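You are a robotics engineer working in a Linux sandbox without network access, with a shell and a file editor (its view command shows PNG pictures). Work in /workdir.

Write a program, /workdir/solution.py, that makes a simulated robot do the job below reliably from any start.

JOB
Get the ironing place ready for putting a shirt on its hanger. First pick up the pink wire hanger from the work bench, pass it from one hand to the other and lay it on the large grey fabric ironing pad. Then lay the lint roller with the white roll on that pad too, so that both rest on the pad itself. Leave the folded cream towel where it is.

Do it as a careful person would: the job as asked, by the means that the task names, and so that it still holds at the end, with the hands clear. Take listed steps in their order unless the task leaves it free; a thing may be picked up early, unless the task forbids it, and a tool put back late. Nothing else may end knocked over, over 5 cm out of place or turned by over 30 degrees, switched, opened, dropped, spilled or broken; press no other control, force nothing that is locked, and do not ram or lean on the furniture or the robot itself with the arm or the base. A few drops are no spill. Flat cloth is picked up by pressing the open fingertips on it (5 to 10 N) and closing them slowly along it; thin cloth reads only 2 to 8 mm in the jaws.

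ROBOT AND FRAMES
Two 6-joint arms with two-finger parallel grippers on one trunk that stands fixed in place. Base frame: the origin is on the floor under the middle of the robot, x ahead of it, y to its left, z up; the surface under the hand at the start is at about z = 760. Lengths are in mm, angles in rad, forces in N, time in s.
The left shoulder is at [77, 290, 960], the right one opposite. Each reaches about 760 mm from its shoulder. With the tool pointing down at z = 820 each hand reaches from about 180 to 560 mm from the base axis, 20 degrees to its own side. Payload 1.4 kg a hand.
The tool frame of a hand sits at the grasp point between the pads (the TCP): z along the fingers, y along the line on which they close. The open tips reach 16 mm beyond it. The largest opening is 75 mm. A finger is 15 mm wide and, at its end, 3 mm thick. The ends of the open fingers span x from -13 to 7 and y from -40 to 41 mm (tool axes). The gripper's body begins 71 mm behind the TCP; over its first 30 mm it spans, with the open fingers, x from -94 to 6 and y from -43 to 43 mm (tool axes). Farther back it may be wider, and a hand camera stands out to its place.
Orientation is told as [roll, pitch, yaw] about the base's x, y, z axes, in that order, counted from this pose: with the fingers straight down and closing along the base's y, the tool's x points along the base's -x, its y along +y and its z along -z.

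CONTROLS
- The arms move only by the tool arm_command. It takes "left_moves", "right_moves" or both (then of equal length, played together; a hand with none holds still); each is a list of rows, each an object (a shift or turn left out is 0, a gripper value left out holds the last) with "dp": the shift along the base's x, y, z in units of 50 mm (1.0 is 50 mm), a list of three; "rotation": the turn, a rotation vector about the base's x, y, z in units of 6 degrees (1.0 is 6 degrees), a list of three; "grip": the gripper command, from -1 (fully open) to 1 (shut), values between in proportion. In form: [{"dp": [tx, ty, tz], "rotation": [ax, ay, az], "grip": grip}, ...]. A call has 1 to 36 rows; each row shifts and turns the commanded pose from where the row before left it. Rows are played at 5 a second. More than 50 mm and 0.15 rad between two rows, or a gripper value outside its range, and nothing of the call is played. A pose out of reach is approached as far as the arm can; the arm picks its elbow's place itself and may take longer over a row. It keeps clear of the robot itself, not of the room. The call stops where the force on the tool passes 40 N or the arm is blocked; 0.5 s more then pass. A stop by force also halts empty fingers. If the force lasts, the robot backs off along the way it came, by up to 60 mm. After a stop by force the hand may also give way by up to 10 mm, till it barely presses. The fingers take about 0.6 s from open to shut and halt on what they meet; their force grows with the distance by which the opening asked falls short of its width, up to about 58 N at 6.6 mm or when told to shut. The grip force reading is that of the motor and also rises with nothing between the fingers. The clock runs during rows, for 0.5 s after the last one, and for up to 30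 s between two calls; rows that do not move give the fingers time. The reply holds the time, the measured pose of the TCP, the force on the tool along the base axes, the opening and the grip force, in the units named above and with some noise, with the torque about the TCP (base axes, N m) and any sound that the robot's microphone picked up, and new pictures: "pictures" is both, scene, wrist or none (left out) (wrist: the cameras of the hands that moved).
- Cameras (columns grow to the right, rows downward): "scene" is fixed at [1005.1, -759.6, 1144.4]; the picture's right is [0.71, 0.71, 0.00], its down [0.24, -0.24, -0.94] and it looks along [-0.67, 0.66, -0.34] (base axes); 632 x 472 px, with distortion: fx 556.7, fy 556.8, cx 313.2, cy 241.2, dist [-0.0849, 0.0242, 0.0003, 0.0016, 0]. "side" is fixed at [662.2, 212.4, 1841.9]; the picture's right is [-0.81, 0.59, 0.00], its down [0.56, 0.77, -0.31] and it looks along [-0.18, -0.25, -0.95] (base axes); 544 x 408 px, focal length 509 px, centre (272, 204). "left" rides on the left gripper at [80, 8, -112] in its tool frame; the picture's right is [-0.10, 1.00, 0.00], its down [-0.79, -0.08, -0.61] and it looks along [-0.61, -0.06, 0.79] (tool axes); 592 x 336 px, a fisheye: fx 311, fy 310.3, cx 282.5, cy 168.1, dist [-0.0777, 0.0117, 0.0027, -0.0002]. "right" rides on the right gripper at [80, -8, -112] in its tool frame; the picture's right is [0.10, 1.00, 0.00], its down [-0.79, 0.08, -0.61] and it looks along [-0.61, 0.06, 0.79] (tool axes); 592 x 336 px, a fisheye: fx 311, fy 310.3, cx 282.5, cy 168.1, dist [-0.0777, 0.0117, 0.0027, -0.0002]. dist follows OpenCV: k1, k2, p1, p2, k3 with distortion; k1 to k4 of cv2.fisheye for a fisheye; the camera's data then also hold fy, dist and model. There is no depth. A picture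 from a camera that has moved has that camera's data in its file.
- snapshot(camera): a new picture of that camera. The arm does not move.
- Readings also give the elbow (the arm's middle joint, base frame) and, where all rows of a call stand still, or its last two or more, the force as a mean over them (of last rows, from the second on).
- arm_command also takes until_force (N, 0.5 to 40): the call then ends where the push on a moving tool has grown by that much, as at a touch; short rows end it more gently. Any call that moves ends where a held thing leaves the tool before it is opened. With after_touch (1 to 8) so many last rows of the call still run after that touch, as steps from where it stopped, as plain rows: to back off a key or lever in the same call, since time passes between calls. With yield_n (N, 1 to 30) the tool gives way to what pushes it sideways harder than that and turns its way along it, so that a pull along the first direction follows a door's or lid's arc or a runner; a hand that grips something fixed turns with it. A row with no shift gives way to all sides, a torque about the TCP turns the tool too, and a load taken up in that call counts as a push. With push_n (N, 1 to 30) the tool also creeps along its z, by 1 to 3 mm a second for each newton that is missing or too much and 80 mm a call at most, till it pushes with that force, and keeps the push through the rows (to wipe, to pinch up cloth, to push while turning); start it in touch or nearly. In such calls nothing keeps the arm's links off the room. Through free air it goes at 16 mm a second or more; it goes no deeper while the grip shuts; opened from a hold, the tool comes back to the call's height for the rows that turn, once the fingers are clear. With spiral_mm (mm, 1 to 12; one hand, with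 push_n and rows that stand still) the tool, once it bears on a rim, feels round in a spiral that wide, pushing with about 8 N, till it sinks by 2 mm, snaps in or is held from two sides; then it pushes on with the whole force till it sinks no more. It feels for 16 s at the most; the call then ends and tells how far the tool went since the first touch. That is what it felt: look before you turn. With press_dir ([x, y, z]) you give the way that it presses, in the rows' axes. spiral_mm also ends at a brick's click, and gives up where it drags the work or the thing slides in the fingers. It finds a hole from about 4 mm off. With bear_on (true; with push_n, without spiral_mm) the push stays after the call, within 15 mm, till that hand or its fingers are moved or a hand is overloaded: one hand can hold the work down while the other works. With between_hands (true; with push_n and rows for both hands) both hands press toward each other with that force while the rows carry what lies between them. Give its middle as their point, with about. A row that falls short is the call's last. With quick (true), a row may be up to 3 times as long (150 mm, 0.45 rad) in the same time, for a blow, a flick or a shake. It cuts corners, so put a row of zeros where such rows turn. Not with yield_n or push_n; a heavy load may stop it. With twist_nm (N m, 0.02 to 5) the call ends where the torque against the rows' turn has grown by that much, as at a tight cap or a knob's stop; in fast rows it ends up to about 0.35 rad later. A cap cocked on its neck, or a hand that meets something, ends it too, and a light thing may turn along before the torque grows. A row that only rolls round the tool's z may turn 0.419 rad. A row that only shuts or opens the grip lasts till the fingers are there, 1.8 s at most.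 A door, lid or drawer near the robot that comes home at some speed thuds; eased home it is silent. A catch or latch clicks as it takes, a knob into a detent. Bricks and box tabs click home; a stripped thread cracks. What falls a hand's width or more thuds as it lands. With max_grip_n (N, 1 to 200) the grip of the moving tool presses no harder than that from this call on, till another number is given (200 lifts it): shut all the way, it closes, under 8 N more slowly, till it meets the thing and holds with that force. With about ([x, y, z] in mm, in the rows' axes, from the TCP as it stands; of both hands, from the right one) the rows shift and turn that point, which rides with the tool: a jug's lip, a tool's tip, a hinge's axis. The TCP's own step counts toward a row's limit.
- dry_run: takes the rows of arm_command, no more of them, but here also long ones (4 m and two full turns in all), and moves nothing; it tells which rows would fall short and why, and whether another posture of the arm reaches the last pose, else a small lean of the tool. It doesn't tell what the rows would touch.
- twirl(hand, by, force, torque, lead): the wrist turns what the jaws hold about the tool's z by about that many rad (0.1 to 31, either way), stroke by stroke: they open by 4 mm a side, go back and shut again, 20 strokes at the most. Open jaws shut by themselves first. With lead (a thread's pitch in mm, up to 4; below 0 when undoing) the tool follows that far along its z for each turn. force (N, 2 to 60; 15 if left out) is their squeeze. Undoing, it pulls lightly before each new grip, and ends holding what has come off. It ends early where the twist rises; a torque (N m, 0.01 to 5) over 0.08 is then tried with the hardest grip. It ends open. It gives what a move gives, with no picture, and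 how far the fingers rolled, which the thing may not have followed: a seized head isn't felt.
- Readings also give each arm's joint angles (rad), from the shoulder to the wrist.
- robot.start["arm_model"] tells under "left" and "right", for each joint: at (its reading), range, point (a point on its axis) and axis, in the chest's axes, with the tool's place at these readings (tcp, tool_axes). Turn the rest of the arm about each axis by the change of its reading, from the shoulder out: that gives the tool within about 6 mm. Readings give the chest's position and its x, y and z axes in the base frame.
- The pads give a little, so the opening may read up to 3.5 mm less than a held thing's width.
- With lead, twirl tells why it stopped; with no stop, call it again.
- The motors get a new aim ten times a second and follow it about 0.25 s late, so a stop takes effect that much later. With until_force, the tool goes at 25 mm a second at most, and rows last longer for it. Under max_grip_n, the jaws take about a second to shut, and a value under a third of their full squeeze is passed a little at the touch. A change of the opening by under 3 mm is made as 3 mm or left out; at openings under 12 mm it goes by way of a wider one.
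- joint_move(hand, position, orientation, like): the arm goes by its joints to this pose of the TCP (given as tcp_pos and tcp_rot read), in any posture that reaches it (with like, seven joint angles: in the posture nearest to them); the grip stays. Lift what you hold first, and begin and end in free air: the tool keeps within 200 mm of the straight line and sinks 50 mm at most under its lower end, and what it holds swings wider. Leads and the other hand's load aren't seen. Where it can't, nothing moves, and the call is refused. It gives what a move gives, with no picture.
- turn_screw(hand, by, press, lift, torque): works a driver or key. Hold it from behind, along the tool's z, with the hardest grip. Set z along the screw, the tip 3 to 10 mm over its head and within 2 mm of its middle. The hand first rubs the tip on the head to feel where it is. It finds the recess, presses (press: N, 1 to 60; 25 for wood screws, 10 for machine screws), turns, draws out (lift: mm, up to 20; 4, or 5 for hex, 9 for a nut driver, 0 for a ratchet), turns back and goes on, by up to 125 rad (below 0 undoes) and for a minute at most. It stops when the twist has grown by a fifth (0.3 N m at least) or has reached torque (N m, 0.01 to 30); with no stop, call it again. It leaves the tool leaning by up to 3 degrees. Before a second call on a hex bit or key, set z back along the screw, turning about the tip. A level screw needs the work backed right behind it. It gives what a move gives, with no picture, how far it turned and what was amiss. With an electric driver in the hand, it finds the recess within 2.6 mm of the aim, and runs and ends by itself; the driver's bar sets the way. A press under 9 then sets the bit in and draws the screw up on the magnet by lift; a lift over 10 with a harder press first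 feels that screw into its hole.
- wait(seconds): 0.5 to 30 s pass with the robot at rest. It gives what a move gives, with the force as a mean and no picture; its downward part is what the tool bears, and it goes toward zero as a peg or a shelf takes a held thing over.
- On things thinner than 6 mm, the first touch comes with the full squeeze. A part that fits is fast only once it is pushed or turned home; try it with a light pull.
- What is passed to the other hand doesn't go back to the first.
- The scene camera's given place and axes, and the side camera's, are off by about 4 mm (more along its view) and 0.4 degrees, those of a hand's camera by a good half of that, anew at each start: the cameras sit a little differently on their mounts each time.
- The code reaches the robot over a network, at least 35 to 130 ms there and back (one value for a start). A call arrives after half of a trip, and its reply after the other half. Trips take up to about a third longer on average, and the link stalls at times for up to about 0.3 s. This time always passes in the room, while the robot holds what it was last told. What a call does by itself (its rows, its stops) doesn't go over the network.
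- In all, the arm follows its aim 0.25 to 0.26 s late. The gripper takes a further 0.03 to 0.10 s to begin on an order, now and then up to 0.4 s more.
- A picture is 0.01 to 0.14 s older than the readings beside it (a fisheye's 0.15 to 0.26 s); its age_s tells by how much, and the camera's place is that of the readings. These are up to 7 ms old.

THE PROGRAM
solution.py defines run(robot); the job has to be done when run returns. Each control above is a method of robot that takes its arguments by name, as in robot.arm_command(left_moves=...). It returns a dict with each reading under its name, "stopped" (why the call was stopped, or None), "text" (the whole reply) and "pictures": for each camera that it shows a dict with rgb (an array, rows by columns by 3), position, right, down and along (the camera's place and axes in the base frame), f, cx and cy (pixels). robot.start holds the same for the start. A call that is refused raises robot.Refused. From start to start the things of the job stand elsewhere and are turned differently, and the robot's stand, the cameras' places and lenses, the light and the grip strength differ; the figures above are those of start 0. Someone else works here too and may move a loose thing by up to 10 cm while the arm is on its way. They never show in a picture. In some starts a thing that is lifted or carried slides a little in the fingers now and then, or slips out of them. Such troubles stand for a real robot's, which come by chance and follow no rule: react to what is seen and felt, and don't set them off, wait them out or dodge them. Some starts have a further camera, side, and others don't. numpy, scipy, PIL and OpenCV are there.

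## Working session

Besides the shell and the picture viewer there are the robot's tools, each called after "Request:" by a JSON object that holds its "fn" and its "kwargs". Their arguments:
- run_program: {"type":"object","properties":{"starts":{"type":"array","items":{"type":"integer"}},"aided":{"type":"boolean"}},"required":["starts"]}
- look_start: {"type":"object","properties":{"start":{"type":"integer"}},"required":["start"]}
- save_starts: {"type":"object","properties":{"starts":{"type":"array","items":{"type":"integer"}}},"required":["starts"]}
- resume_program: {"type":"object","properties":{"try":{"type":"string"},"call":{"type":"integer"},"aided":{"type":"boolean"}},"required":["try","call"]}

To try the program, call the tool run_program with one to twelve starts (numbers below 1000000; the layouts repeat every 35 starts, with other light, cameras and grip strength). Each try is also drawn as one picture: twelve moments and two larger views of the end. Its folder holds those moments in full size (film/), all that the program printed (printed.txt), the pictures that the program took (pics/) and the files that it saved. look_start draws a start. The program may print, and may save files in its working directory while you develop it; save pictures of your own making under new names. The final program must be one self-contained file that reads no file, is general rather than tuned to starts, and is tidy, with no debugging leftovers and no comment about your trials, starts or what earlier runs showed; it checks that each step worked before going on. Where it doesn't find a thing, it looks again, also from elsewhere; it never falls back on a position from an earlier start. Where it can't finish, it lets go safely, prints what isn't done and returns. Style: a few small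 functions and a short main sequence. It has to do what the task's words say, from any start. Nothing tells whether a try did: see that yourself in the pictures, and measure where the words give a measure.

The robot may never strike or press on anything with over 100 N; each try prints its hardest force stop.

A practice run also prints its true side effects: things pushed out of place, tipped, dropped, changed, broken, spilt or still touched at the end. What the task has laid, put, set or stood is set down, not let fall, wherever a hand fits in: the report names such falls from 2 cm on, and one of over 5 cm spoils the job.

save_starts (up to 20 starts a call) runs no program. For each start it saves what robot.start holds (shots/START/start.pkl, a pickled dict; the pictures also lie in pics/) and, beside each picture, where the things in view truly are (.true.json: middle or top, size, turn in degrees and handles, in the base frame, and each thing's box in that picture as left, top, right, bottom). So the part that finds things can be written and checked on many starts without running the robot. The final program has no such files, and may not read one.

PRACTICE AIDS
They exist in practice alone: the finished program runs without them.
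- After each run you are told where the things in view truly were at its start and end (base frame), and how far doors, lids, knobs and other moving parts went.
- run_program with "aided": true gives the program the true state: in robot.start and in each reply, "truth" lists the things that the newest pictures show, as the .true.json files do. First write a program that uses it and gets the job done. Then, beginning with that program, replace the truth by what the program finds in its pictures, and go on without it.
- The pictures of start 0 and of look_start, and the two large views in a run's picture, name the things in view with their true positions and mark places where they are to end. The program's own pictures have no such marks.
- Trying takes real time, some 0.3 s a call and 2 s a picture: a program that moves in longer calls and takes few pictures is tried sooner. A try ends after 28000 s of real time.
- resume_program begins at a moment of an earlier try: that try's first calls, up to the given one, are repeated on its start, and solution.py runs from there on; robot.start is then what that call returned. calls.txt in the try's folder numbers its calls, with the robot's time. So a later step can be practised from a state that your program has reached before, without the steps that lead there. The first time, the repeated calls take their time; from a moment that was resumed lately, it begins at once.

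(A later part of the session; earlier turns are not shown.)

View /workdir/v/a.png

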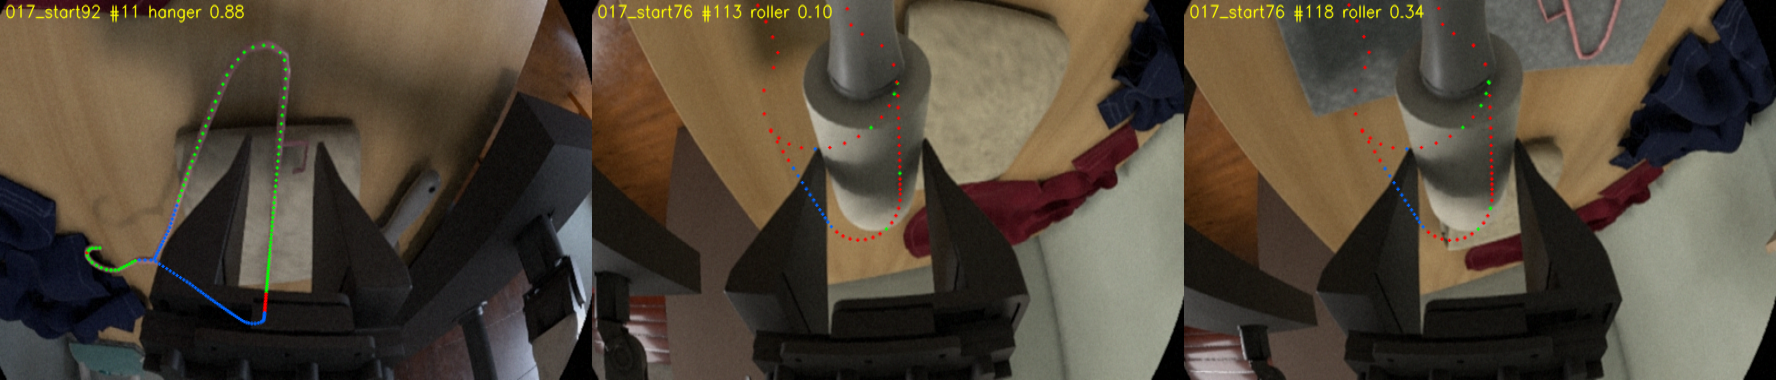

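```bash
cd /workdir && ls && cat src/a_head.py src/b_see.py
```

```text
build.sh
cam.py
dev.py
ed.py
ev.pkl
ev.py
evs.py
exp1.py
fp.pkl
kin.py
lg.py
mkpad.py
mkset.py
mont.py
padset.pkl
pics
runs
set.pkl
sheet.py
shots
sm.py
solution.py
src
src_v1
start0
summ.py
t1.py
t10.py
t11.py
t12.py
t13.py
t14.py
t15.py
t16.py
t17.py
t2.py
t3.py
t4.py
t5.py
t6.py
t7.py
t8.py
t9.py
v
"""Pass the pink wire hanger from hand to hand and lay it on the ironing pad, then lay the lint roller beside it.

Poses are 4 x 4 matrices in the base frame (mm). Things are found by fitting their outline to a picture.
A pose fitted in a hand's picture shares that hand's reading error, so the hand is steered by it directly.
"""
import contextlib
import itertools
from types import SimpleNamespace

import cv2
import numpy as np
from scipy.ndimage import gaussian_filter
from scipy.spatial import cKDTree
from scipy.spatial.transform import Rotation

BENCH_Z = 760.0
WORK_AREA = (160, -650, 735), (780, 550, 980)  # opposite corners
CLEAR_Z = 890.0  # a hand at this height passes over all that lies on the bench
HOVER, LIFT, OVER_PAD = 100.0, 80.0, 50.0  # how far off a hand looks, how high it carries, how low it comes in
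MEETING = (380.0, 35.0, 890.0)  # where the hanger changes hands
LEANS, ROLLS = (8, 15, 22, 30), (-30, -20, -10, 0, 10, 20)
# The shares of a thing's outline that must be confirmed and that must be in view, for a fixed camera and for
# a hand's camera that finds the thing where it is expected, or elsewhere.
FROM_AFAR, AS_EXPECTED, ELSEWHERE = (0.72, 0.5), (0.62, 0.18), (0.76, 0.5)
LOOKOUTS = {"left": [((230, 280, 990), -90), ((300, 130, 980), -90), ((330, 20, 950), -90), ((300, 250, 980), 0)],
            "right": [((240, -470, 990), 45), ((300, -330, 980), 90), ((330, -150, 950), 90), ((300, -300, 980), 0)]}
UP = np.array([0.0, 0.0, 1.0])


class Setback(Exception):
    """Something went wrong that another try may mend."""


# ---------------------------------------------------------------- geometry

def shift(x=0.0, y=0.0, z=0.0):
    pose = np.eye(4)
    pose[:3, 3] = x, y, z
    return pose


def turn(axis, degrees):
    pose = np.eye(4)
    pose[:3, :3] = Rotation.from_euler(axis, degrees, degrees=True).as_matrix()
    return pose


def apply(pose, points):
    return np.asarray(points, float) @ pose[:3, :3].T + pose[:3, 3]


def nudged(pose, step):
    """The pose shifted by step[:3] and turned about its own origin by step[3:], in base axes."""
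    new = shift(*(pose[:3, 3] + step[:3]))
    new[:3, :3] = Rotation.from_rotvec(step[3:]).as_matrix() @ pose[:3, :3]
    return new


def step_between(start, end):
    return np.r_[end[:3, 3] - start[:3, 3], Rotation.from_matrix(end[:3, :3] @ start[:3, :3].T).as_rotvec()]


def apart(a, b):
    """How far two poses differ, counting a degree as about two millimetres."""
    return np.linalg.norm(step_between(a, b) * (1, 1, 1, 100, 100, 100))


def heading(pose):
    return np.degrees(np.arctan2(-pose[0, 1], pose[1, 1]))


def unit(vectors):
    return vectors / (np.linalg.norm(vectors, axis=-1, keepdims=True) + 1e-9)


def along_line(corners, spacing):
    """Points about `spacing` apart on a flat polyline, and the line's direction at each."""
    corners = np.c_[np.asarray(corners, float), np.zeros(len(corners))]
    points, directions = [], []
    for a, b in zip(corners, corners[1:]):
        count = max(1, round(np.linalg.norm(b - a) / spacing))
        points.append(a + np.outer((np.arange(count) + 0.5) / count, b - a))
        directions.append(np.tile(unit(b - a), (count, 1)))
    return np.vstack(points), np.vstack(directions)


# ---------------------------------------------------------------- pictures

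WOOD = (0.23, -0.36)


class View:
    """A picture as log colours (red/green, blue/green, brightness), balanced on the bench's wood."""

    def __init__(self, picture, tool=None, opening=0.0):
        self.camera, self.tool = picture, tool
        self.eye = np.asarray(picture["position"], float)
        self.axes = np.array([picture[k] for k in ("right", "down", "along")], float)
        rgb = cv2.GaussianBlur(np.asarray(picture["rgb"], np.float32), (0, 0), 0.7) + 4
        red, green, blue = np.moveaxis(np.log(rgb), 2, 0)
        self.colour = np.dstack([red - green, blue - green, np.log(rgb.mean(2))])
        self.colour -= wood_colour(self.colour) - (*WOOD, 0)
        self.clear = np.ones(red.shape, np.uint8)
        if tool is not None:
            self.mask_gripper(opening / 2)

    def mask(self, corners):
        cv2.fillConvexPoly(self.clear, cv2.convexHull(self.project(corners).astype(np.int32)), 0)

    def mask_gripper(self, half):
        finger = [(x, half + y, z) for xs, ys, z in (((9, -13), (-2, 5), 18), ((9, -45), (-2, 29), -62))
                  for x in xs for y in ys]
        body = [(x, y, z) for x, z in ((-12, -62), (-70, -58), (0, -92)) for y in (-64, -20, 20, 64)]
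        for part in (np.array(finger), np.array(finger) * (1, -1, 1), body):
            self.mask(apply(self.tool, part))
        rows, columns = np.indices(self.clear.shape)
        self.clear[np.hypot(columns - self.camera["cx"], rows - self.camera["cy"]) > 0.97 * self.camera["f"]] = 0

    def project(self, points):
        camera = self.camera
        x, y, z = np.moveaxis((points - self.eye) @ self.axes.T, -1, 0)
        k = np.r_[camera["dist"], 0] if camera.get("dist") is not None else np.zeros(5)
        radius = np.hypot(x, y) + 1e-9
        angle = np.arctan2(radius, z)
        if camera.get("model") == "fisheye":
            scale = angle * np.polyval([k[3], k[2], k[1], k[0], 1], angle ** 2) / radius
            u, v = x * scale, y * scale
        else:
            scale = np.tan(np.minimum(angle, 1.1)) / radius
            x, y = x * scale, y * scale
            r2 = x * x + y * y
            radial = np.polyval([k[4], k[1], k[0], 1], r2)
            u = x * radial + 2 * k[2] * x * y + k[3] * (r2 + 2 * x * x)
            v = y * radial + 2 * k[3] * x * y + k[2] * (r2 + 2 * y * y)
        return np.stack([camera["f"] * u + camera["cx"], camera.get("fy", camera["f"]) * v + camera["cy"]], -1)

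    @staticmethod
    def sample(image, pixels):
        pixels = pixels.astype(np.float32)
        return cv2.remap(image.astype(np.float32), pixels[..., 0], pixels[..., 1], cv2.INTER_LINEAR)

    def shows(self, pixels):
        return self.sample(self.clear, pixels) > 0.99


def ramp(value, low, high):
    return np.clip((value - low) / (high - low), 0, 1)


def likeness(colour, chroma, spread):
    return ramp(np.hypot(colour[..., 0] - chroma[0], colour[..., 1] - chroma[1]), spread, 0)


def wood_colour(colour):
    """The wood's colour in this picture, approached from the warm side so that cream cloth isn't taken for it."""
    pixels = colour[::3, ::3].reshape(-1, 3)
    wood = np.array([0.27, -0.42, 4.7])
    for spread in (0.15, 0.1, 0.1, 0.08, 0.08):
        alike = (likeness(pixels, wood, spread) > 0) & (pixels[:, 2] > 4.2)
        if alike.mean() > 0.005:
            wood = np.median(pixels[alike], 0)
    return wood


def pinkness(colour):
    return likeness(colour, (0.45, 0.03), 0.6) * ramp(colour[..., 2], -1.8, -1.1)


def greyness(colour):
    return ramp(likeness(colour, (0.02, -0.03), 1), 0.72, 0.88) * ramp(colour[..., 2], -1.8, -1.2)


def woodness(colour):
    return ramp(colour[..., 0] - colour[..., 1], 0, 0.7)


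def patch(xs, ys):
    return np.array([(x, y, 0.0) for x in xs for y in ys])


# ---------------------------------------------------------------- the things
# layers(): pairs of a map of the picture and the flat set of points that should lie on it, for the search.
# outline(): points, directions and wire radius as seen from `eye`, for the fine fit.
# cue(): how well the colours on, just inside and just outside of the outline agree with the thing.
# sites(): where to grip it, as (place along its y, opening, how far the TCP stays short of it, cost).

class Hanger:
    """Origin at the middle of the bar, x toward the hook, y along the bar."""
    name = "hanger"
    levels = (BENCH_Z + 10, BENCH_Z + 35, BENCH_Z + 58)
    slack = (20.0, 0.12)
    size, cell, turn_step, unseen = 215, 3.0, 4, 0.05
    radius = 2.6
    half = [(0, 183), (2.2, 194), (10.7, 200), (22, 197.8), (32, 185.7), (91.5, 50), (120, 0)]
    hook = [(120, 0), (140, 0), (172.5, 22), (184.5, 23), (196, 16.5), (202.5, 4), (200, -10.5), (189, -21), (174, -22)]
    frame = [(x, -y) for x, y in half[::-1]] + half
    points, directions = map(np.vstack, zip(along_line(frame, 6), along_line(hook, 6)))
    clips = patch((-22,), (-135, -110, 110, 135))

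    @staticmethod
    def sites(hands, pose):
        way = np.sign(pose[1, 1])
        if hands[0].sign < 0:
            return [(-155 * way, 32, 1, 0), (-75 * way, 32, 5, 3), (-30 * way, 32, 5, 4)]
        return [(30 * way, 32, 5, 0), (75 * way, 32, 5, 1), (155 * way, 32, 5, 2), (-30 * way, 32, 5, 2)]

    @staticmethod
    def thickness(along):
        return 3.5

    def layers(self, view):
        pink = pinkness(view.colour)
        width = 9 if view.tool is None else 23
        ridge = cv2.morphologyEx(pink, cv2.MORPH_TOPHAT, np.ones((width, width), np.uint8))
        return [(cv2.dilate(ramp(ridge, 0.06, 0.3) * ramp(pink, 0.4, 0.6), np.ones((3, 3), np.uint8)), self.points)]

    def outline(self, eye):
        return self.points, self.directions, self.radius

    @staticmethod
    def cue(on, inside, outside):
        return (pinkness(on) - np.maximum(pinkness(inside), pinkness(outside))) / 0.2


class Pad:
    """Origin at the middle of the top face, y along the long side."""
    name = "pad"
    levels = (BENCH_Z + 14,)
    slack = (0.0, 0.0)
    size, cell, turn_step, unseen = 290, 5.0, 5, 0.4
    half_size = np.array([158.5, 188.5])
    corners = half_size * [(1, 1), (-1, 1), (-1, -1), (1, -1), (1, 1)]
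    points, directions = along_line(corners, 10)

    def layers(self, view):
        inside = patch(np.linspace(-140, 140, 9), np.linspace(-170, 170, 9))
        return [(greyness(view.colour), inside), (ramp(woodness(view.colour), 0.4, 0.7), self.points * 1.12)]

    def outline(self, eye):
        faces_eye = np.sum(np.cross(self.directions, UP) * (eye - self.points), 1) > 0
        return self.points - np.outer(faces_eye, 12 * UP), self.directions, 0.0

    @staticmethod
    def cue(on, inside, outside):
        return (woodness(outside) - woodness(inside)) / 0.43 * (woodness(inside) < 0.5)


class Roller:
    """Origin at the middle of its axis, y toward the end of the handle."""
    name = "roller"
    levels = (BENCH_Z + 26, BENCH_Z + 40)
    slack = (6.0, 0.03)
    size, cell, turn_step, unseen = 135, 4.0, 8, 0.25
    radius, roll = 25.3, (-107.0, -6.0)
    handle = (-4, 8, 22, 45, 65, 95), (15.0, 12.5, 11.5, 13.3, 14.5, 13.5)
    points = patch((0,), range(-105, 106, 10))
    hull = np.array([(r * np.cos(a), y, r * np.sin(a)) for y, r in ((-109, 28), (-55, 28), (-4, 28), (110, 17))
                     for a in np.arange(12) * np.pi / 6])

    @staticmethod
    def sites(hands, pose):
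        return [(-40, 72, -5, 0), (-70, 72, -5, 1), (-42, 63, -5, 2), (35, 48, -4, 7), (35, 38, -4, 8), (70, 40, -4, 10)]

    def thickness(self, along):
        return 2 * (self.radius if along < 0 else np.interp(along, *self.handle))

    def layers(self, view):
        grey, light = greyness(view.colour), view.colour[..., 2]
        ground = np.maximum(ramp(woodness(view.colour), 0.5, 0.7), 0.8 * grey * ramp(light, 0.15, -0.05))
        beside = np.vstack([patch((-64, -42, 42, 64), range(-100, -10, 16)), patch((-48, -30, 30, 48), range(20, 110, 16))])
        return [(grey * (0.3 + 0.7 * ramp(light, -0.05, 0.2)), patch((-14, 0, 14), range(-95, -15, 8))),
                (grey * (0.4 + 0.6 * ramp(light, 0.15, -0.1)), patch((0,), range(15, 100, 6))), (ground, beside)]

    def outline(self, eye):
        distance = np.hypot(eye[0], eye[2])
        axis, toward = np.array([0.0, 1.0, 0.0]), eye * (1, 0, 1) / distance
        sideways = np.cross(axis, toward)

        def surface(y, radius, angle):
            return y * axis + radius * (np.cos(angle) * toward + np.sin(angle) * sideways)

        def flank(ys, radii, way):
            return [surface(y, r, way * np.arccos(min(r / distance, 0.95))) for y, r in zip(ys, radii)][::way]

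        def rim(y, way):
            edge = np.arccos(min(self.radius / distance, 0.95))
            return [surface(y, self.radius, way * angle) for angle in np.linspace(edge, -edge, 14)]

        def cap(y, way):
            edge = np.arccos(min(self.radius / distance, 0.95))
            return [surface(y, self.radius, way * angle) for angle in np.linspace(edge, 2 * np.pi - edge, 10)]

        roll = np.linspace(*self.roll, 16), [self.radius] * 16
        handle = np.r_[6:96:6], np.interp(np.r_[6:96:6], *self.handle)
        outward = unit(np.cross(eye - 95 * axis, sideways))
        tip = [95 * axis + 13.5 * (np.cos(a) * sideways + np.sin(a) * outward) for a in np.linspace(0.2, np.pi - 0.2, 8)]
        lines = [flank(*handle, 1), tip, flank(*handle, -1),
                 flank(*roll, 1), rim(self.roll[1], 1), flank(*roll, -1), rim(self.roll[0], -1)]
        lines += [cap(y, way) for y, way in zip(self.roll, (-1, 1)) if way * (eye[1] - y) > 0]
        points = np.vstack([(np.array(line[1:]) + line[:-1]) / 2 for line in lines])
        directions = unit(np.vstack([np.diff(line, axis=0) for line in lines]))
        crossing = points + (eye - points) * ((self.roll[1] - points[:, 1]) / (eye[1] - points[:, 1] + 1e-6))[:, None]
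        handle_on_roll = (points[:, 1] > 0) & (np.hypot(crossing[:, 0], crossing[:, 2]) < self.radius + 3)
        rim_on_handle = (np.abs(points[:, 1] - self.roll[1]) < 0.1) & (np.abs(points @ sideways) < 14)
        rim_on_handle &= (points @ toward < 0) | (eye[1] > 4 * distance)
        keep = ~(handle_on_roll | rim_on_handle)
        return points[keep], directions[keep], 0.0

    @staticmethod
    def cue(on, inside, outside):
        step = outside - inside
        warmer = step[..., 0] - step[..., 1]
        contrast = np.tanh(np.hypot(step[..., 2], warmer) / 0.13)
        return (0.6 * contrast + 0.4 * ramp(warmer, 0.05, 0.35)) * (1 - 0.7 * ramp(woodness(inside), 0.45, 0.75))


HANGER, PAD, ROLLER = Hanger(), Pad(), Roller()


# ---------------------------------------------------------------- finding a thing in a picture

def within_sight(view, points):
    """Whether the points lie in the work area and, for a hand's camera, near enough to be told from clutter."""
    near = view.tool is None or np.linalg.norm(points - view.eye, axis=-1) < 500
    return np.all((points > WORK_AREA[0]) & (points < WORK_AREA[1]), -1) & near


def search(thing, view, layers, plane, reach, turns, count):
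    """The best template matches in the given plane, within `reach` of its origin."""
    ticks = np.arange(-(reach + thing.size), reach + thing.size + 1, thing.cell)
    grid = np.stack(np.meshgrid(ticks, ticks, [0.0], indexing="ij"), -1)[:, :, 0]
    pixels = view.project(apply(plane, grid))
    seen, half = view.shows(pixels), int(thing.size / thing.cell)

    def match(flat, points, angle):
        kernel = np.zeros((2 * half + 1, 2 * half + 1), np.float32)
        cells = np.round(apply(turn("z", angle), points) / thing.cell).astype(int) + half
        np.add.at(kernel, (cells[:, 0], cells[:, 1]), 1 / len(points))
        return cv2.matchTemplate(flat, kernel, cv2.TM_CCORR)

    scores, seeds = within_sight(view, apply(plane, grid[half:-half, half:-half])), []
    for image, points in layers:
        flat = cv2.GaussianBlur(np.where(seen, view.sample(image, pixels), np.float32(thing.unseen)), (0, 0), 1.2)
        scores = scores * np.array([match(flat, points, angle) for angle in turns])
    for _ in range(count):
        k, i, j = np.unravel_index(scores.argmax(), scores.shape)
        seeds.append(plane @ shift(ticks[i + half], ticks[j + half]) @ turn("z", turns[k]))
        alike = np.abs((np.array(turns) - turns[k] + 180) % 360 - 180) < 20
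        scores[alike, max(i - 10, 0):i + 11, max(j - 10, 0):j + 11] = -np.inf
    return seeds


def trace(thing, view, pose, span):
    """Look across the expected outline, `span` pixels each way, for the real one."""
    points, directions, radius = thing.outline(apply(np.linalg.inv(pose), view.eye))
    places = apply(pose, points)
    pixels = view.project(places)
    normals = unit(view.project(apply(pose, points + directions)) - pixels)[:, ::-1] * (-1, 1)
    flank = 1.8 + 1.15 * radius * view.camera["f"] / np.linalg.norm(places - view.eye, axis=1)
    offsets = np.arange(-span, span + 0.1, 0.5)

    def across(side):
        return pixels[:, None] + normals[:, None] * (offsets + side * flank[:, None])[..., None]

    cue = thing.cue(*(view.sample(view.colour, across(side)) for side in (0, -1, 1)))
    cue = gaussian_filter(cue * view.shows(across(-1)) * view.shows(across(1)), (0, 1.2))
    best = np.argmax(cue * (1 - 0.4 * (offsets / span) ** 2), 1)
    peak = cue[np.arange(len(cue)), best]
    near = np.abs(offsets - offsets[best, None]) <= flank[:, None]
    top = np.clip(cue - 0.7 * peak[:, None], 0, None) * near
    offset = top @ offsets / (top.sum(1) + 1e-9)
    seen = view.shows(across(-1))[:, 2 * span] & view.shows(across(1))[:, 2 * span]
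    return SimpleNamespace(points=points, normals=normals, pixels=pixels + normals * offset[:, None], offset=offset,
                           strength=np.clip(peak * 2.5 - 0.5, 0, 1), seen=seen)


def fit(thing, view, layers, seed):
    """Refine a pose on the picture, keeping near the seed's height and tilt where the picture says little."""
    height, tilt = 5.0, 0.01
    if view.tool is not None:
        height, tilt = 10 + 0.05 * np.linalg.norm(seed[:2, 3] - view.tool[:2, 3]), 0.05
    spread = np.r_[60, 60, np.hypot(height, thing.slack[0]), [np.hypot(tilt, thing.slack[1])] * 2, 0.3]
    probes = np.diag([0.1] * 3 + [0.001] * 3)
    pose = seed
    for span in (16, 12, 8, 5, 4, 3) if view.tool is not None else (9, 6, 4, 3, 3):
        edge = trace(thing, view, pose, span)

        def misses(candidate):
            return np.sum((view.project(apply(candidate, edge.points)) - edge.pixels) * edge.normals, 1)

        slopes = np.array([(misses(nudged(pose, p)) - misses(pose)) / p.sum() for p in probes]).T
        for scale in (0.6 * span, 0.3 * span, 0.2 * span):
            miss = misses(pose)
            weighted = slopes.T * edge.strength / (1 + (miss / max(scale, 1.0)) ** 2) ** 2 / (2 + 0.3 * span) ** 2
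            information = weighted @ slopes + np.diag(spread ** -2.0)
            pose = nudged(pose, -np.linalg.solve(information, weighted @ miss + step_between(seed, pose) / spread ** 2))
    edge = trace(thing, view, pose, 4)
    support = edge.strength * edge.seen * np.exp(-(edge.offset / 2) ** 2)
    strain = np.sum((step_between(seed, pose) / spread) ** 2)
    score = support.sum() / max(edge.seen.sum(), 0.3 * len(support)) * np.exp(-max(strain - 9, 0) / 30)
    score *= within_sight(view, pose[:3, 3])
    for image, points in layers:
        pixels = view.project(apply(pose, points))[None]
        seen = view.shows(pixels)
        score *= ramp((view.sample(image, pixels)[seen].sum() + 0.3) / (seen.sum() + 1), 0, 0.3)
    return SimpleNamespace(pose=pose, score=score, seen=edge.seen.mean())


def best_fit(thing, view, layers, seeds):
    fits = [fit(thing, view, layers, seed) for seed in seeds]
    for _ in range(3):
        best = max(fits, key=lambda found: found.score * found.seen ** 0.3)
        fits.append(fit(thing, view, layers, best.pose))
    return best


def around(pose):
    return [pose @ shift(*offset) for offset in patch((-15, 0, 15), (-15, 0, 15))]


def locate(thing, view, guess=None, reach=560):
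    """The best fit of the thing in this view: within reach of the guess, or anywhere on the bench."""
    layers = thing.layers(view)
    if guess is None:
        turns = np.arange(-90, 90, thing.turn_step) if thing is PAD else np.arange(-180, 180, thing.turn_step)
        seeds = [seed for z in thing.levels for seed in search(thing, view, layers, shift(450, 0, z), reach, turns, 10)]
    elif reach > 100:
        seeds = search(thing, view, layers, guess, reach, np.arange(-40, 41, thing.turn_step), 16)
    else:
        seeds = around(guess) + search(thing, view, layers, guess, reach, np.arange(-3, 4) * thing.turn_step, 3)
    return best_fit(thing, view, layers, around(best_fit(thing, view, layers, seeds).pose))
```

```bash
cd /workdir && cat src/c_hand.py src/d_job.py
```

```text
# ---------------------------------------------------------------- the hands

DOWN = np.diag([-1.0, 1.0, -1.0, 1.0])
FINGERTIP, WRIST = 16.0, -260.0  # along the tool's z
STILL = [{}, {}]


def tool_pose(position, degrees):
    return shift(*position) @ turn("xyz", degrees) @ DOWN


def tool_angles(tool):
    return Rotation.from_matrix((tool @ DOWN)[:3, :3]).as_euler("xyz", degrees=True)


def backed(tool, distance, height=0):
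    """The tool backed away along its fingers by this distance, and further till it is this high."""
    return tool @ shift(z=-max(distance, (height - tool[2, 3]) / max(-tool[2, 2], 0.5)))


def rows_through(poses, stride=25, swing=6):
    """Rows along straight lines through the poses. Yaw changes evenly, so the wrist stays within its range."""
    marks = [np.r_[pose[:3, 3], tool_angles(pose)] for pose in poses]
    path = [poses[0]]
    for a, b in zip(marks, marks[1:]):
        count = 1 + int(max(np.linalg.norm((b - a)[:3]) / stride, np.linalg.norm((b - a)[3:]) / swing))
        path += [tool_pose(mark[:3], mark[3:]) for mark in np.linspace(a, b, count + 1)[1:]]
    return [{"dp": list(step[:3] / 50), "rotation": list(np.degrees(step[3:]) / 6)}
            for step in map(step_between, path, path[1:])]


class Hand:
    """One arm with its camera.

    `load` is the thing that it holds, `held` that thing's pose in the tool frame, `source` the tool's pose where it
    took the thing and `opening` the jaws' opening before that.
    """

    def __init__(self, rig, side):
        self.rig, self.side, self.sign = rig, side, 1 if side == "left" else -1
        self.load = self.held = self.source = self.opening = None
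        self.lookouts = [tool_pose(place, (0, 0, yaw)) for place, yaw in LOOKOUTS[side]]

    @property
    def pose(self):
        readings = self.rig.readings
        return tool_pose(readings[f"{self.side}_tcp_pos"], np.degrees(readings[f"{self.side}_tcp_rot"]))

    @property
    def width(self):
        return self.rig.readings[f"{self.side}_width"]

    def send(self, rows, **options):
        reply = self.rig.robot.arm_command(**{f"{self.side}_moves": rows}, **options)
        self.rig.readings.update(reply)
        return not reply["stopped"]

    def play(self, rows, **options):
        """Play the rows; False if they were stopped. Raises where either hand has lost its load."""
        played = all(self.send(rows[first:first + 36], **options) for first in range(0, len(rows), 36))
        self.rig.check_loads()
        return played

    def can_reach(self, *poses):
        reply = self.rig.robot.dry_run(**{f"{self.side}_moves": rows_through([self.pose, *poses], 200, 45)})
        return "would fall short" not in reply["text"]

    def move(self, goal, within=8):
        """Go to the pose, taking up what the soft joints leave of the way; False if it stays far off."""
        for _ in range(4):
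            if apart(self.pose, goal) > within:
                self.play(rows_through([self.pose, goal]) + STILL)
        return apart(self.pose, goal) < within + 15

    def creep(self, seconds, way=-UP):
        """Feel along the way till the hand or its load presses lightly on something; True if it hardly moved."""
        start, way = self.pose[:3, 3], unit(way)
        self.play([{}] * max(round(5 * seconds), 1), push_n=3, press_dir=list(way))
        return (self.pose[:3, 3] - start) @ way < 3 * seconds

    def open(self, opening):
        self.load = None
        if abs(self.width - opening) > 3:
            self.play([{"grip": 1 - opening / 37.5}] * 3)

    def shut(self):
        self.send([{"grip": 1}] * 4)

    def overhang(self, tool):
        """How far the wrist would stand out toward the wall behind the pad."""
        pad = self.rig.places.get(PAD)
        return 0 if pad is None else max(apply(tool, (0, 0, WRIST))[1] - pad[1, 3] - 170, 0)

    def withdraw(self, height=CLEAR_Z):
        """Back out along the fingers and rise to this height, keeping the wrist off the wall."""
        if self.pose[2, 3] < height - 15:
            free, high = backed(self.pose, 30), backed(self.pose, 30, height)
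            high[1, 3] -= min(self.overhang(high), max(high[1, 3] - free[1, 3], 0))
            self.play(rows_through([self.pose, free, high]) + STILL)
            self.move(high, within=25)

    def park(self):
        self.withdraw(self.lookouts[0][2, 3] - 30)
        self.move(self.lookouts[0], within=25)

    def put_back(self):
        """Lower the load where it was taken till it bears, and let go."""
        self.move(shift(z=LIFT) @ self.source, within=20)
        any(self.creep(1.5) for _ in range(14))
        self.open(self.opening)

    def look(self):
        picture = self.rig.robot.snapshot(camera=self.side)["pictures"][self.side]
        return View(picture, self.pose, self.width)


class Rig:
    """The robot's hands, its latest readings, where each thing was last seen, and the grips that lately failed."""

    def __init__(self, robot):
        self.robot, self.readings, self.places, self.failed = robot, dict(robot.start), {}, []
        self.fixed_cameras = [name for name in ("side", "scene") if name in robot.start["pictures"]]
        self.left, self.right = self.hands = Hand(self, "left"), Hand(self, "right")

    def check_loads(self):
        for hand in self.hands:
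            if hand.load and hand.width < 1.5:
                thing, last, hand.load = hand.load, hand.pose @ hand.held, None
                self.places[thing] = shift(*last[:2, 3], thing.levels[0]) @ turn("z", heading(last))
                raise Setback(f"the {thing.name} slipped out of the {hand.side} hand")

    def fixed_views(self):
        return (View(self.robot.snapshot(camera=name)["pictures"][name]) for name in self.fixed_cameras)

    def views(self, first):
        """Ever new views of the bench: from the given hand, the fixed cameras, then the free hands' lookouts."""
        if first:
            yield first.look()
        yield from self.fixed_views()
        if any(hand.load for hand in self.hands):
            return
        for hand in self.hands:
            hand.park()
        yield from self.fixed_views()
        for lookouts in zip(*(hand.lookouts for hand in self.hands)):
            for hand, lookout in zip(self.hands, lookouts):
                hand.move(lookout, within=25)
                yield hand.look()
                hand.park()

    def spot(self, thing, view):
        """The thing's pose if this view shows it well, looking first where it was last seen."""
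        last = self.places.get(thing)
        for guess, reach in ((last, 45), (last, 140), (None, 560)) if last is not None else ((None, 560),):
            found = locate(thing, view, guess, reach)
            score, seen = FROM_AFAR if view.tool is None else AS_EXPECTED if reach < 100 else ELSEWHERE
            if found.score > score and found.seen > seen:
                self.places[thing] = found.pose
                return found.pose
        return None

    def find(self, *things, first=None):
        """The things' poses, all from one view."""
        for view in self.views(first):
            poses = list(itertools.takewhile(lambda pose: pose is not None, (self.spot(t, view) for t in things)))
            if len(poses) == len(things):
                return poses
        raise Setback(f"no view shows the {' with the '.join(thing.name for thing in things)}")


# ---------------------------------------------------------------- taking and laying

def tool_on(pose, grip):
    """The tool's pose for a grip on a thing: across its axis, leaning along it and rolled about it."""
    site = shift(*apply(pose, (0, grip.along, 0))) @ turn("z", (heading(pose) + 90) % 180 - 90)
    sign = grip.hand.sign
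    return site @ turn("y", grip.roll) @ turn("zx", (-90 * sign, -grip.lean * sign)) @ DOWN @ shift(z=-grip.short)


def strain(tool, grip):
    """Grows as a pose nears the end of the arm's reach or of its wrist's turn, the arms' base plate or the wall."""
    x, y = apply(tool, (0, 0, WRIST))[:2] - (60, 300 * grip.hand.sign)
    twist = abs(tool_angles(tool)[2] - np.degrees(np.arctan2(y, x)))
    nearest_x = 200 + grip.opening / 2 - grip.roll
    excess = np.hypot(x, y) - 430, twist - 108, nearest_x - tool[0, 3], grip.hand.overhang(backed(tool, 50))
    return np.sum(np.maximum(excess, 0) / (15, 3, 2, 5))


def choose_grip(hands, thing, pose, sites, goal, failed):
    """The easiest grip with which one of the hands reaches the thing and can bring it to goal(pose)."""
    options, carry = [], goal(pose) @ np.linalg.inv(pose)
    for hand, (along, opening, short, cost), lean, roll in itertools.product(hands, sites, LEANS, ROLLS):
        if thing is ROLLER and along > 0 > hand.sign * pose[1, 1] and (lean > 15 or along < 60):
            continue  # the fingers would lean on the roll
        short += abs(roll) * thing.thickness(along) / 120  # the lower finger of a rolled hand meets the bench sooner
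        grip = SimpleNamespace(hand=hand, along=along, opening=opening, short=short, lean=lean, roll=roll)
        tools = tool_on(pose, grip), carry @ tool_on(pose, grip)
        cost += abs(lean - 15) / 10 + abs(roll) / 10 + 6 * (abs(roll) > 25) + sum(strain(tool, grip) for tool in tools)
        cost += sum(2 * (other.hand is hand) + 5 * (abs(other.along - along) < 5) for other in failed)
        options.append((cost, grip, tools))
    for _, grip, tools in sorted(options, key=lambda option: option[0])[:80]:
        grip.hand.open(grip.opening)
        if grip.hand.can_reach(*[p for tool in tools for p in (backed(tool, HOVER), tool, shift(z=LIFT) @ tool)]):
            return grip
    raise Setback(f"the {thing.name} is out of reach")


def close_in(rig, thing, grip):
    """Steer toward the thing by the hand's own camera; False if it is not quite where it was thought to be."""
    hand = grip.hand
    for distance, height, allowed in ((HOVER, CLEAR_Z - 15, 40), (60, 0, 12)):
        aim = tool_on(rig.places[thing], grip)
        hand.move(backed(aim, distance, height), within=distance / 9)
        pose = rig.spot(thing, hand.look())
        if pose is None:
            raise Setback(f"the {hand.side} hand doesn't see the {thing.name}")
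        if apart(aim, tool_on(pose, grip)) > allowed or not hand.can_reach(tool_on(pose, grip)):
            hand.move(backed(aim, HOVER), within=20)
            return False
    return True


def straddle(hand, tool):
    """Bring the open fingers gently to the tool's pose or till they touch; return how far short they stay."""
    def way():
        return tool[:3, 3] - hand.pose[:3, 3]

    hand.move(backed(tool, 55), within=5)
    all(hand.play(rows_through([hand.pose, backed(tool, rest)], 8) + STILL, until_force=10) for rest in (25, 0))
    for _ in range(6):
        missing = way() @ tool[:3, 2]
        if missing < 2.5 or hand.creep(min(missing / 12, 1), way()):
            break
    return way() @ tool[:3, 2]


def grasp(rig, thing, grip):
    """Close the fingers on the thing, and check by their width that they hold it."""
    hand, thickness = grip.hand, thing.thickness(grip.along)
    if straddle(hand, tool_on(rig.places[thing], grip)) + grip.short > FINGERTIP + 6:
        raise Setback(f"something keeps the {hand.side} hand from the {thing.name}")
    hand.shut()
    if hand.width < 0.98 * thickness - 1:  # too shallow, or above the thing
        hand.open(grip.opening)
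        hand.creep(1)
        hand.shut()
    if abs(hand.width - thickness) > 1.5 + 0.15 * thickness:
        hand.open(grip.opening)
        raise Setback(f"the {hand.side} hand missed the {thing.name}")
    hand.load, hand.held = thing, np.linalg.inv(hand.pose) @ rig.places[thing]
    hand.source, hand.opening = hand.pose, grip.opening


def take(rig, hands, thing, sites, goal):
    """Grip the thing with one of the hands, planning anew where it has moved, and return that hand."""
    failed = rig.failed
    for _ in range(6):
        grip = choose_grip(hands, thing, rig.places[thing], sites, goal, failed)
        rig.failed = failed + [grip]  # until it holds
        for other in rig.hands:
            if other is not grip.hand and not other.load:
                other.park()
        grip.hand.withdraw()
        if close_in(rig, thing, grip):
            grasp(rig, thing, grip)
            rig.failed = []
            return grip.hand
    raise Setback(f"the {thing.name} doesn't stay in one place")


def check_hold(rig, hand):
    """Look how the load sits in the fingers now, where it may have slid or swung, and return the view."""
    view, expected = hand.look(), hand.pose @ hand.held
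    layers = hand.load.layers(view)
    swung = [hand.pose @ turn("y", angle) @ hand.held for angle in range(-27, 28, 9)]
    fits = [best_fit(hand.load, view, layers, [pose @ shift(y=y) for y in (-15, 0, 15)]) for pose in swung]
    trust = [found.score - apart(expected, found.pose) / 250 for found in fits]
    if max(trust) > AS_EXPECTED[0]:
        hand.held = np.linalg.inv(hand.pose) @ fits[np.argmax(trust)].pose
    rig.places[hand.load] = hand.pose @ hand.held
    return view


def pick_up(rig, hands, thing, goal):
    """Find the thing on the bench, lift it, and return the hand that holds it."""
    for hand in hands:
        if hand.load is thing:
            return hand
    rig.find(thing)
    hand = take(rig, hands, thing, thing.sites(hands, rig.places[thing]), goal)
    hand.move(shift(z=LIFT) @ hand.pose, within=20)
    check_hold(rig, hand)
    return hand


def set_down(rig, hand, goal, landmark):
    """Lower the load onto the pad at goal(pose), steering by the landmark; let go and back away."""
    thing = hand.load

    def aim():
        return goal(hand.pose @ hand.held) @ np.linalg.inv(hand.held)

    level_part = step_between(hand.pose, aim()) * (0.6, 0.6, 0, 0.6, 0.6, 0.6)
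    hand.move(nudged(hand.pose, level_part), within=25)
    for _ in range(3):
        hover = shift(z=OVER_PAD) @ aim()
        hand.move(hover, within=10)
        view = check_hold(rig, hand)
        if thing is ROLLER:
            view.mask(apply(rig.places[ROLLER], ROLLER.hull))
        rig.spot(landmark, view)
        if apart(hover, shift(z=OVER_PAD) @ aim()) < 20:
            break
    hand.move(shift(z=25) @ aim(), within=5)
    if not any(hand.creep(seconds) for seconds in (2, 1, 1, 1, 1, 1)):
        raise Setback(f"the {thing.name} doesn't touch down")
    rig.places[thing] = hand.pose @ hand.held
    hand.open(hand.opening)
    hand.withdraw(CLEAR_Z + 30)


# ---------------------------------------------------------------- the job

def nearest(poses, pose):
    return max(poses, key=lambda option: option[:3, 1] @ pose[:3, 1])


def either_way(pose):
    return pose, pose @ turn("z", 180)


def room_for_roller(pad, hanger):
    """The roller's poses on the pad that keep clear of the hanger and the edges, and how clear."""
    wire = cKDTree(apply(np.linalg.inv(pad) @ hanger, np.vstack([HANGER.points, HANGER.clips]))[:, :2])
    along = np.arange(-95, 96, 10.0)
    radius = np.where(along < 0, ROLLER.radius, 14)
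    spots = np.array(list(itertools.product(range(-130, 131, 10), range(-160, 161, 10), range(-177, 180, 6))), float)
    angle = np.radians(spots[:, 2:])
    axis = np.dstack([spots[:, :1] - along * np.sin(angle), spots[:, 1:2] + along * np.cos(angle)])
    to_edge = (PAD.half_size - np.abs(axis)).min(2) - radius
    to_wire = wire.query(axis, distance_upper_bound=90)[0] - radius - 10
    return spots, np.minimum(to_edge, to_wire).min(1)


def rests_on_pad(thing, pose, pad):
    points = apply(np.linalg.inv(pad) @ pose, thing.points)
    inside = np.all(np.abs(points[:, :2]) < PAD.half_size + 5, 1)
    return inside.mean() > 0.9 and np.abs(points[:, 2] - thing.radius).max() < 25


def hanger_lies_well(rig, first=None):
    return rests_on_pad(HANGER, *rig.find(HANGER, PAD, first=first))


def both_lie_well(rig, first=None):
    roller, hanger, pad = rig.find(ROLLER, HANGER, PAD, first=first)
    gap = cKDTree(apply(hanger, HANGER.points)[:, :2]).query(apply(roller, ROLLER.points)[:, :2])[0].min()
    return gap > 18 and rests_on_pad(ROLLER, roller, pad) and rests_on_pad(HANGER, hanger, pad)


def pass_hanger(rig):
    def meeting(pose):
        return nearest(either_way(shift(*MEETING)), pose)

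    if not rig.left.load:
        rig.find(PAD)
        right = pick_up(rig, [rig.right], HANGER, meeting)
        right.move(meeting(right.pose @ right.held) @ np.linalg.inv(right.held), within=15)
        check_hold(rig, right)
        held_at = apply(np.linalg.inv(right.held), (0, 0, 0))[1]
        sites = [site for site in HANGER.sites([rig.left], rig.places[HANGER]) if abs(site[0] - held_at) > 170]
        take(rig, [rig.left], HANGER, sites, lambda pose: hanger_goal(rig, pose))
    rig.right.open(40)


def hanger_goal(rig, pose):
    return nearest([pad @ shift(-36, -8, HANGER.radius) @ turn("z", 33) for pad in either_way(rig.places[PAD])], pose)


def lay_hanger(rig):
    def goal(pose):
        return hanger_goal(rig, pose)

    rig.right.park()
    set_down(rig, pick_up(rig, [rig.left], HANGER, goal), goal, PAD)
    if not (hanger_lies_well(rig, rig.left) or hanger_lies_well(rig)):
        raise Setback("the hanger doesn't rest on the pad")


def lay_roller(rig):
    if not (hanger_lies_well(rig, rig.left) or hanger_lies_well(rig) or rig.left.load or rig.right.load):
        lay_hanger(rig)
    hanger, pad = rig.places[HANGER], rig.places[PAD]
    spots, clearance = room_for_roller(pad, hanger)

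    def goal(pose):
        swing = np.abs((spots[:, 2] + heading(pad) - heading(pose) + 180) % 360 - 180)
        x, y, angle = spots[np.argmax(np.minimum(clearance, 25) - swing / 15 - 100 * (swing > 80))]
        beside_hanger = np.linalg.inv(hanger) @ pad @ shift(x, y, ROLLER.radius) @ turn("z", angle)
        return rig.places[HANGER] @ beside_hanger

    hand = pick_up(rig, rig.hands, ROLLER, goal)
    set_down(rig, hand, goal, HANGER)
    if not (both_lie_well(rig, hand) or both_lie_well(rig)):
        raise Setback("the roller and the hanger don't both rest on the pad itself")


def persist(step, rig, tries=12):
    """Try the step till it works. After every second setback, and so after the last, loads are put back."""
    for attempt in range(tries):
        try:
            step(rig)
            return True
        except (Setback, rig.robot.Refused) as setback:
            print(f"Setback: {setback}.")
        for hand in rig.hands:
            with contextlib.suppress(Setback):
                if hand.load and attempt % 2:
                    hand.put_back()
                if not hand.load:
                    hand.withdraw()
    return False


def run(robot):
    rig = Rig(robot)
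    to_do = [(pass_hanger, "pass the hanger from one hand to the other"),
             (lay_hanger, "lay the hanger on the pad"),
             (lay_roller, "lay the lint roller on the pad")]
    while to_do and persist(to_do[0][0], rig):
        del to_do[0]
    for hand in rig.hands:
        hand.park()
    print("Not done: " + "; ".join(words for _, words in to_do) if to_do else "Done.")
```

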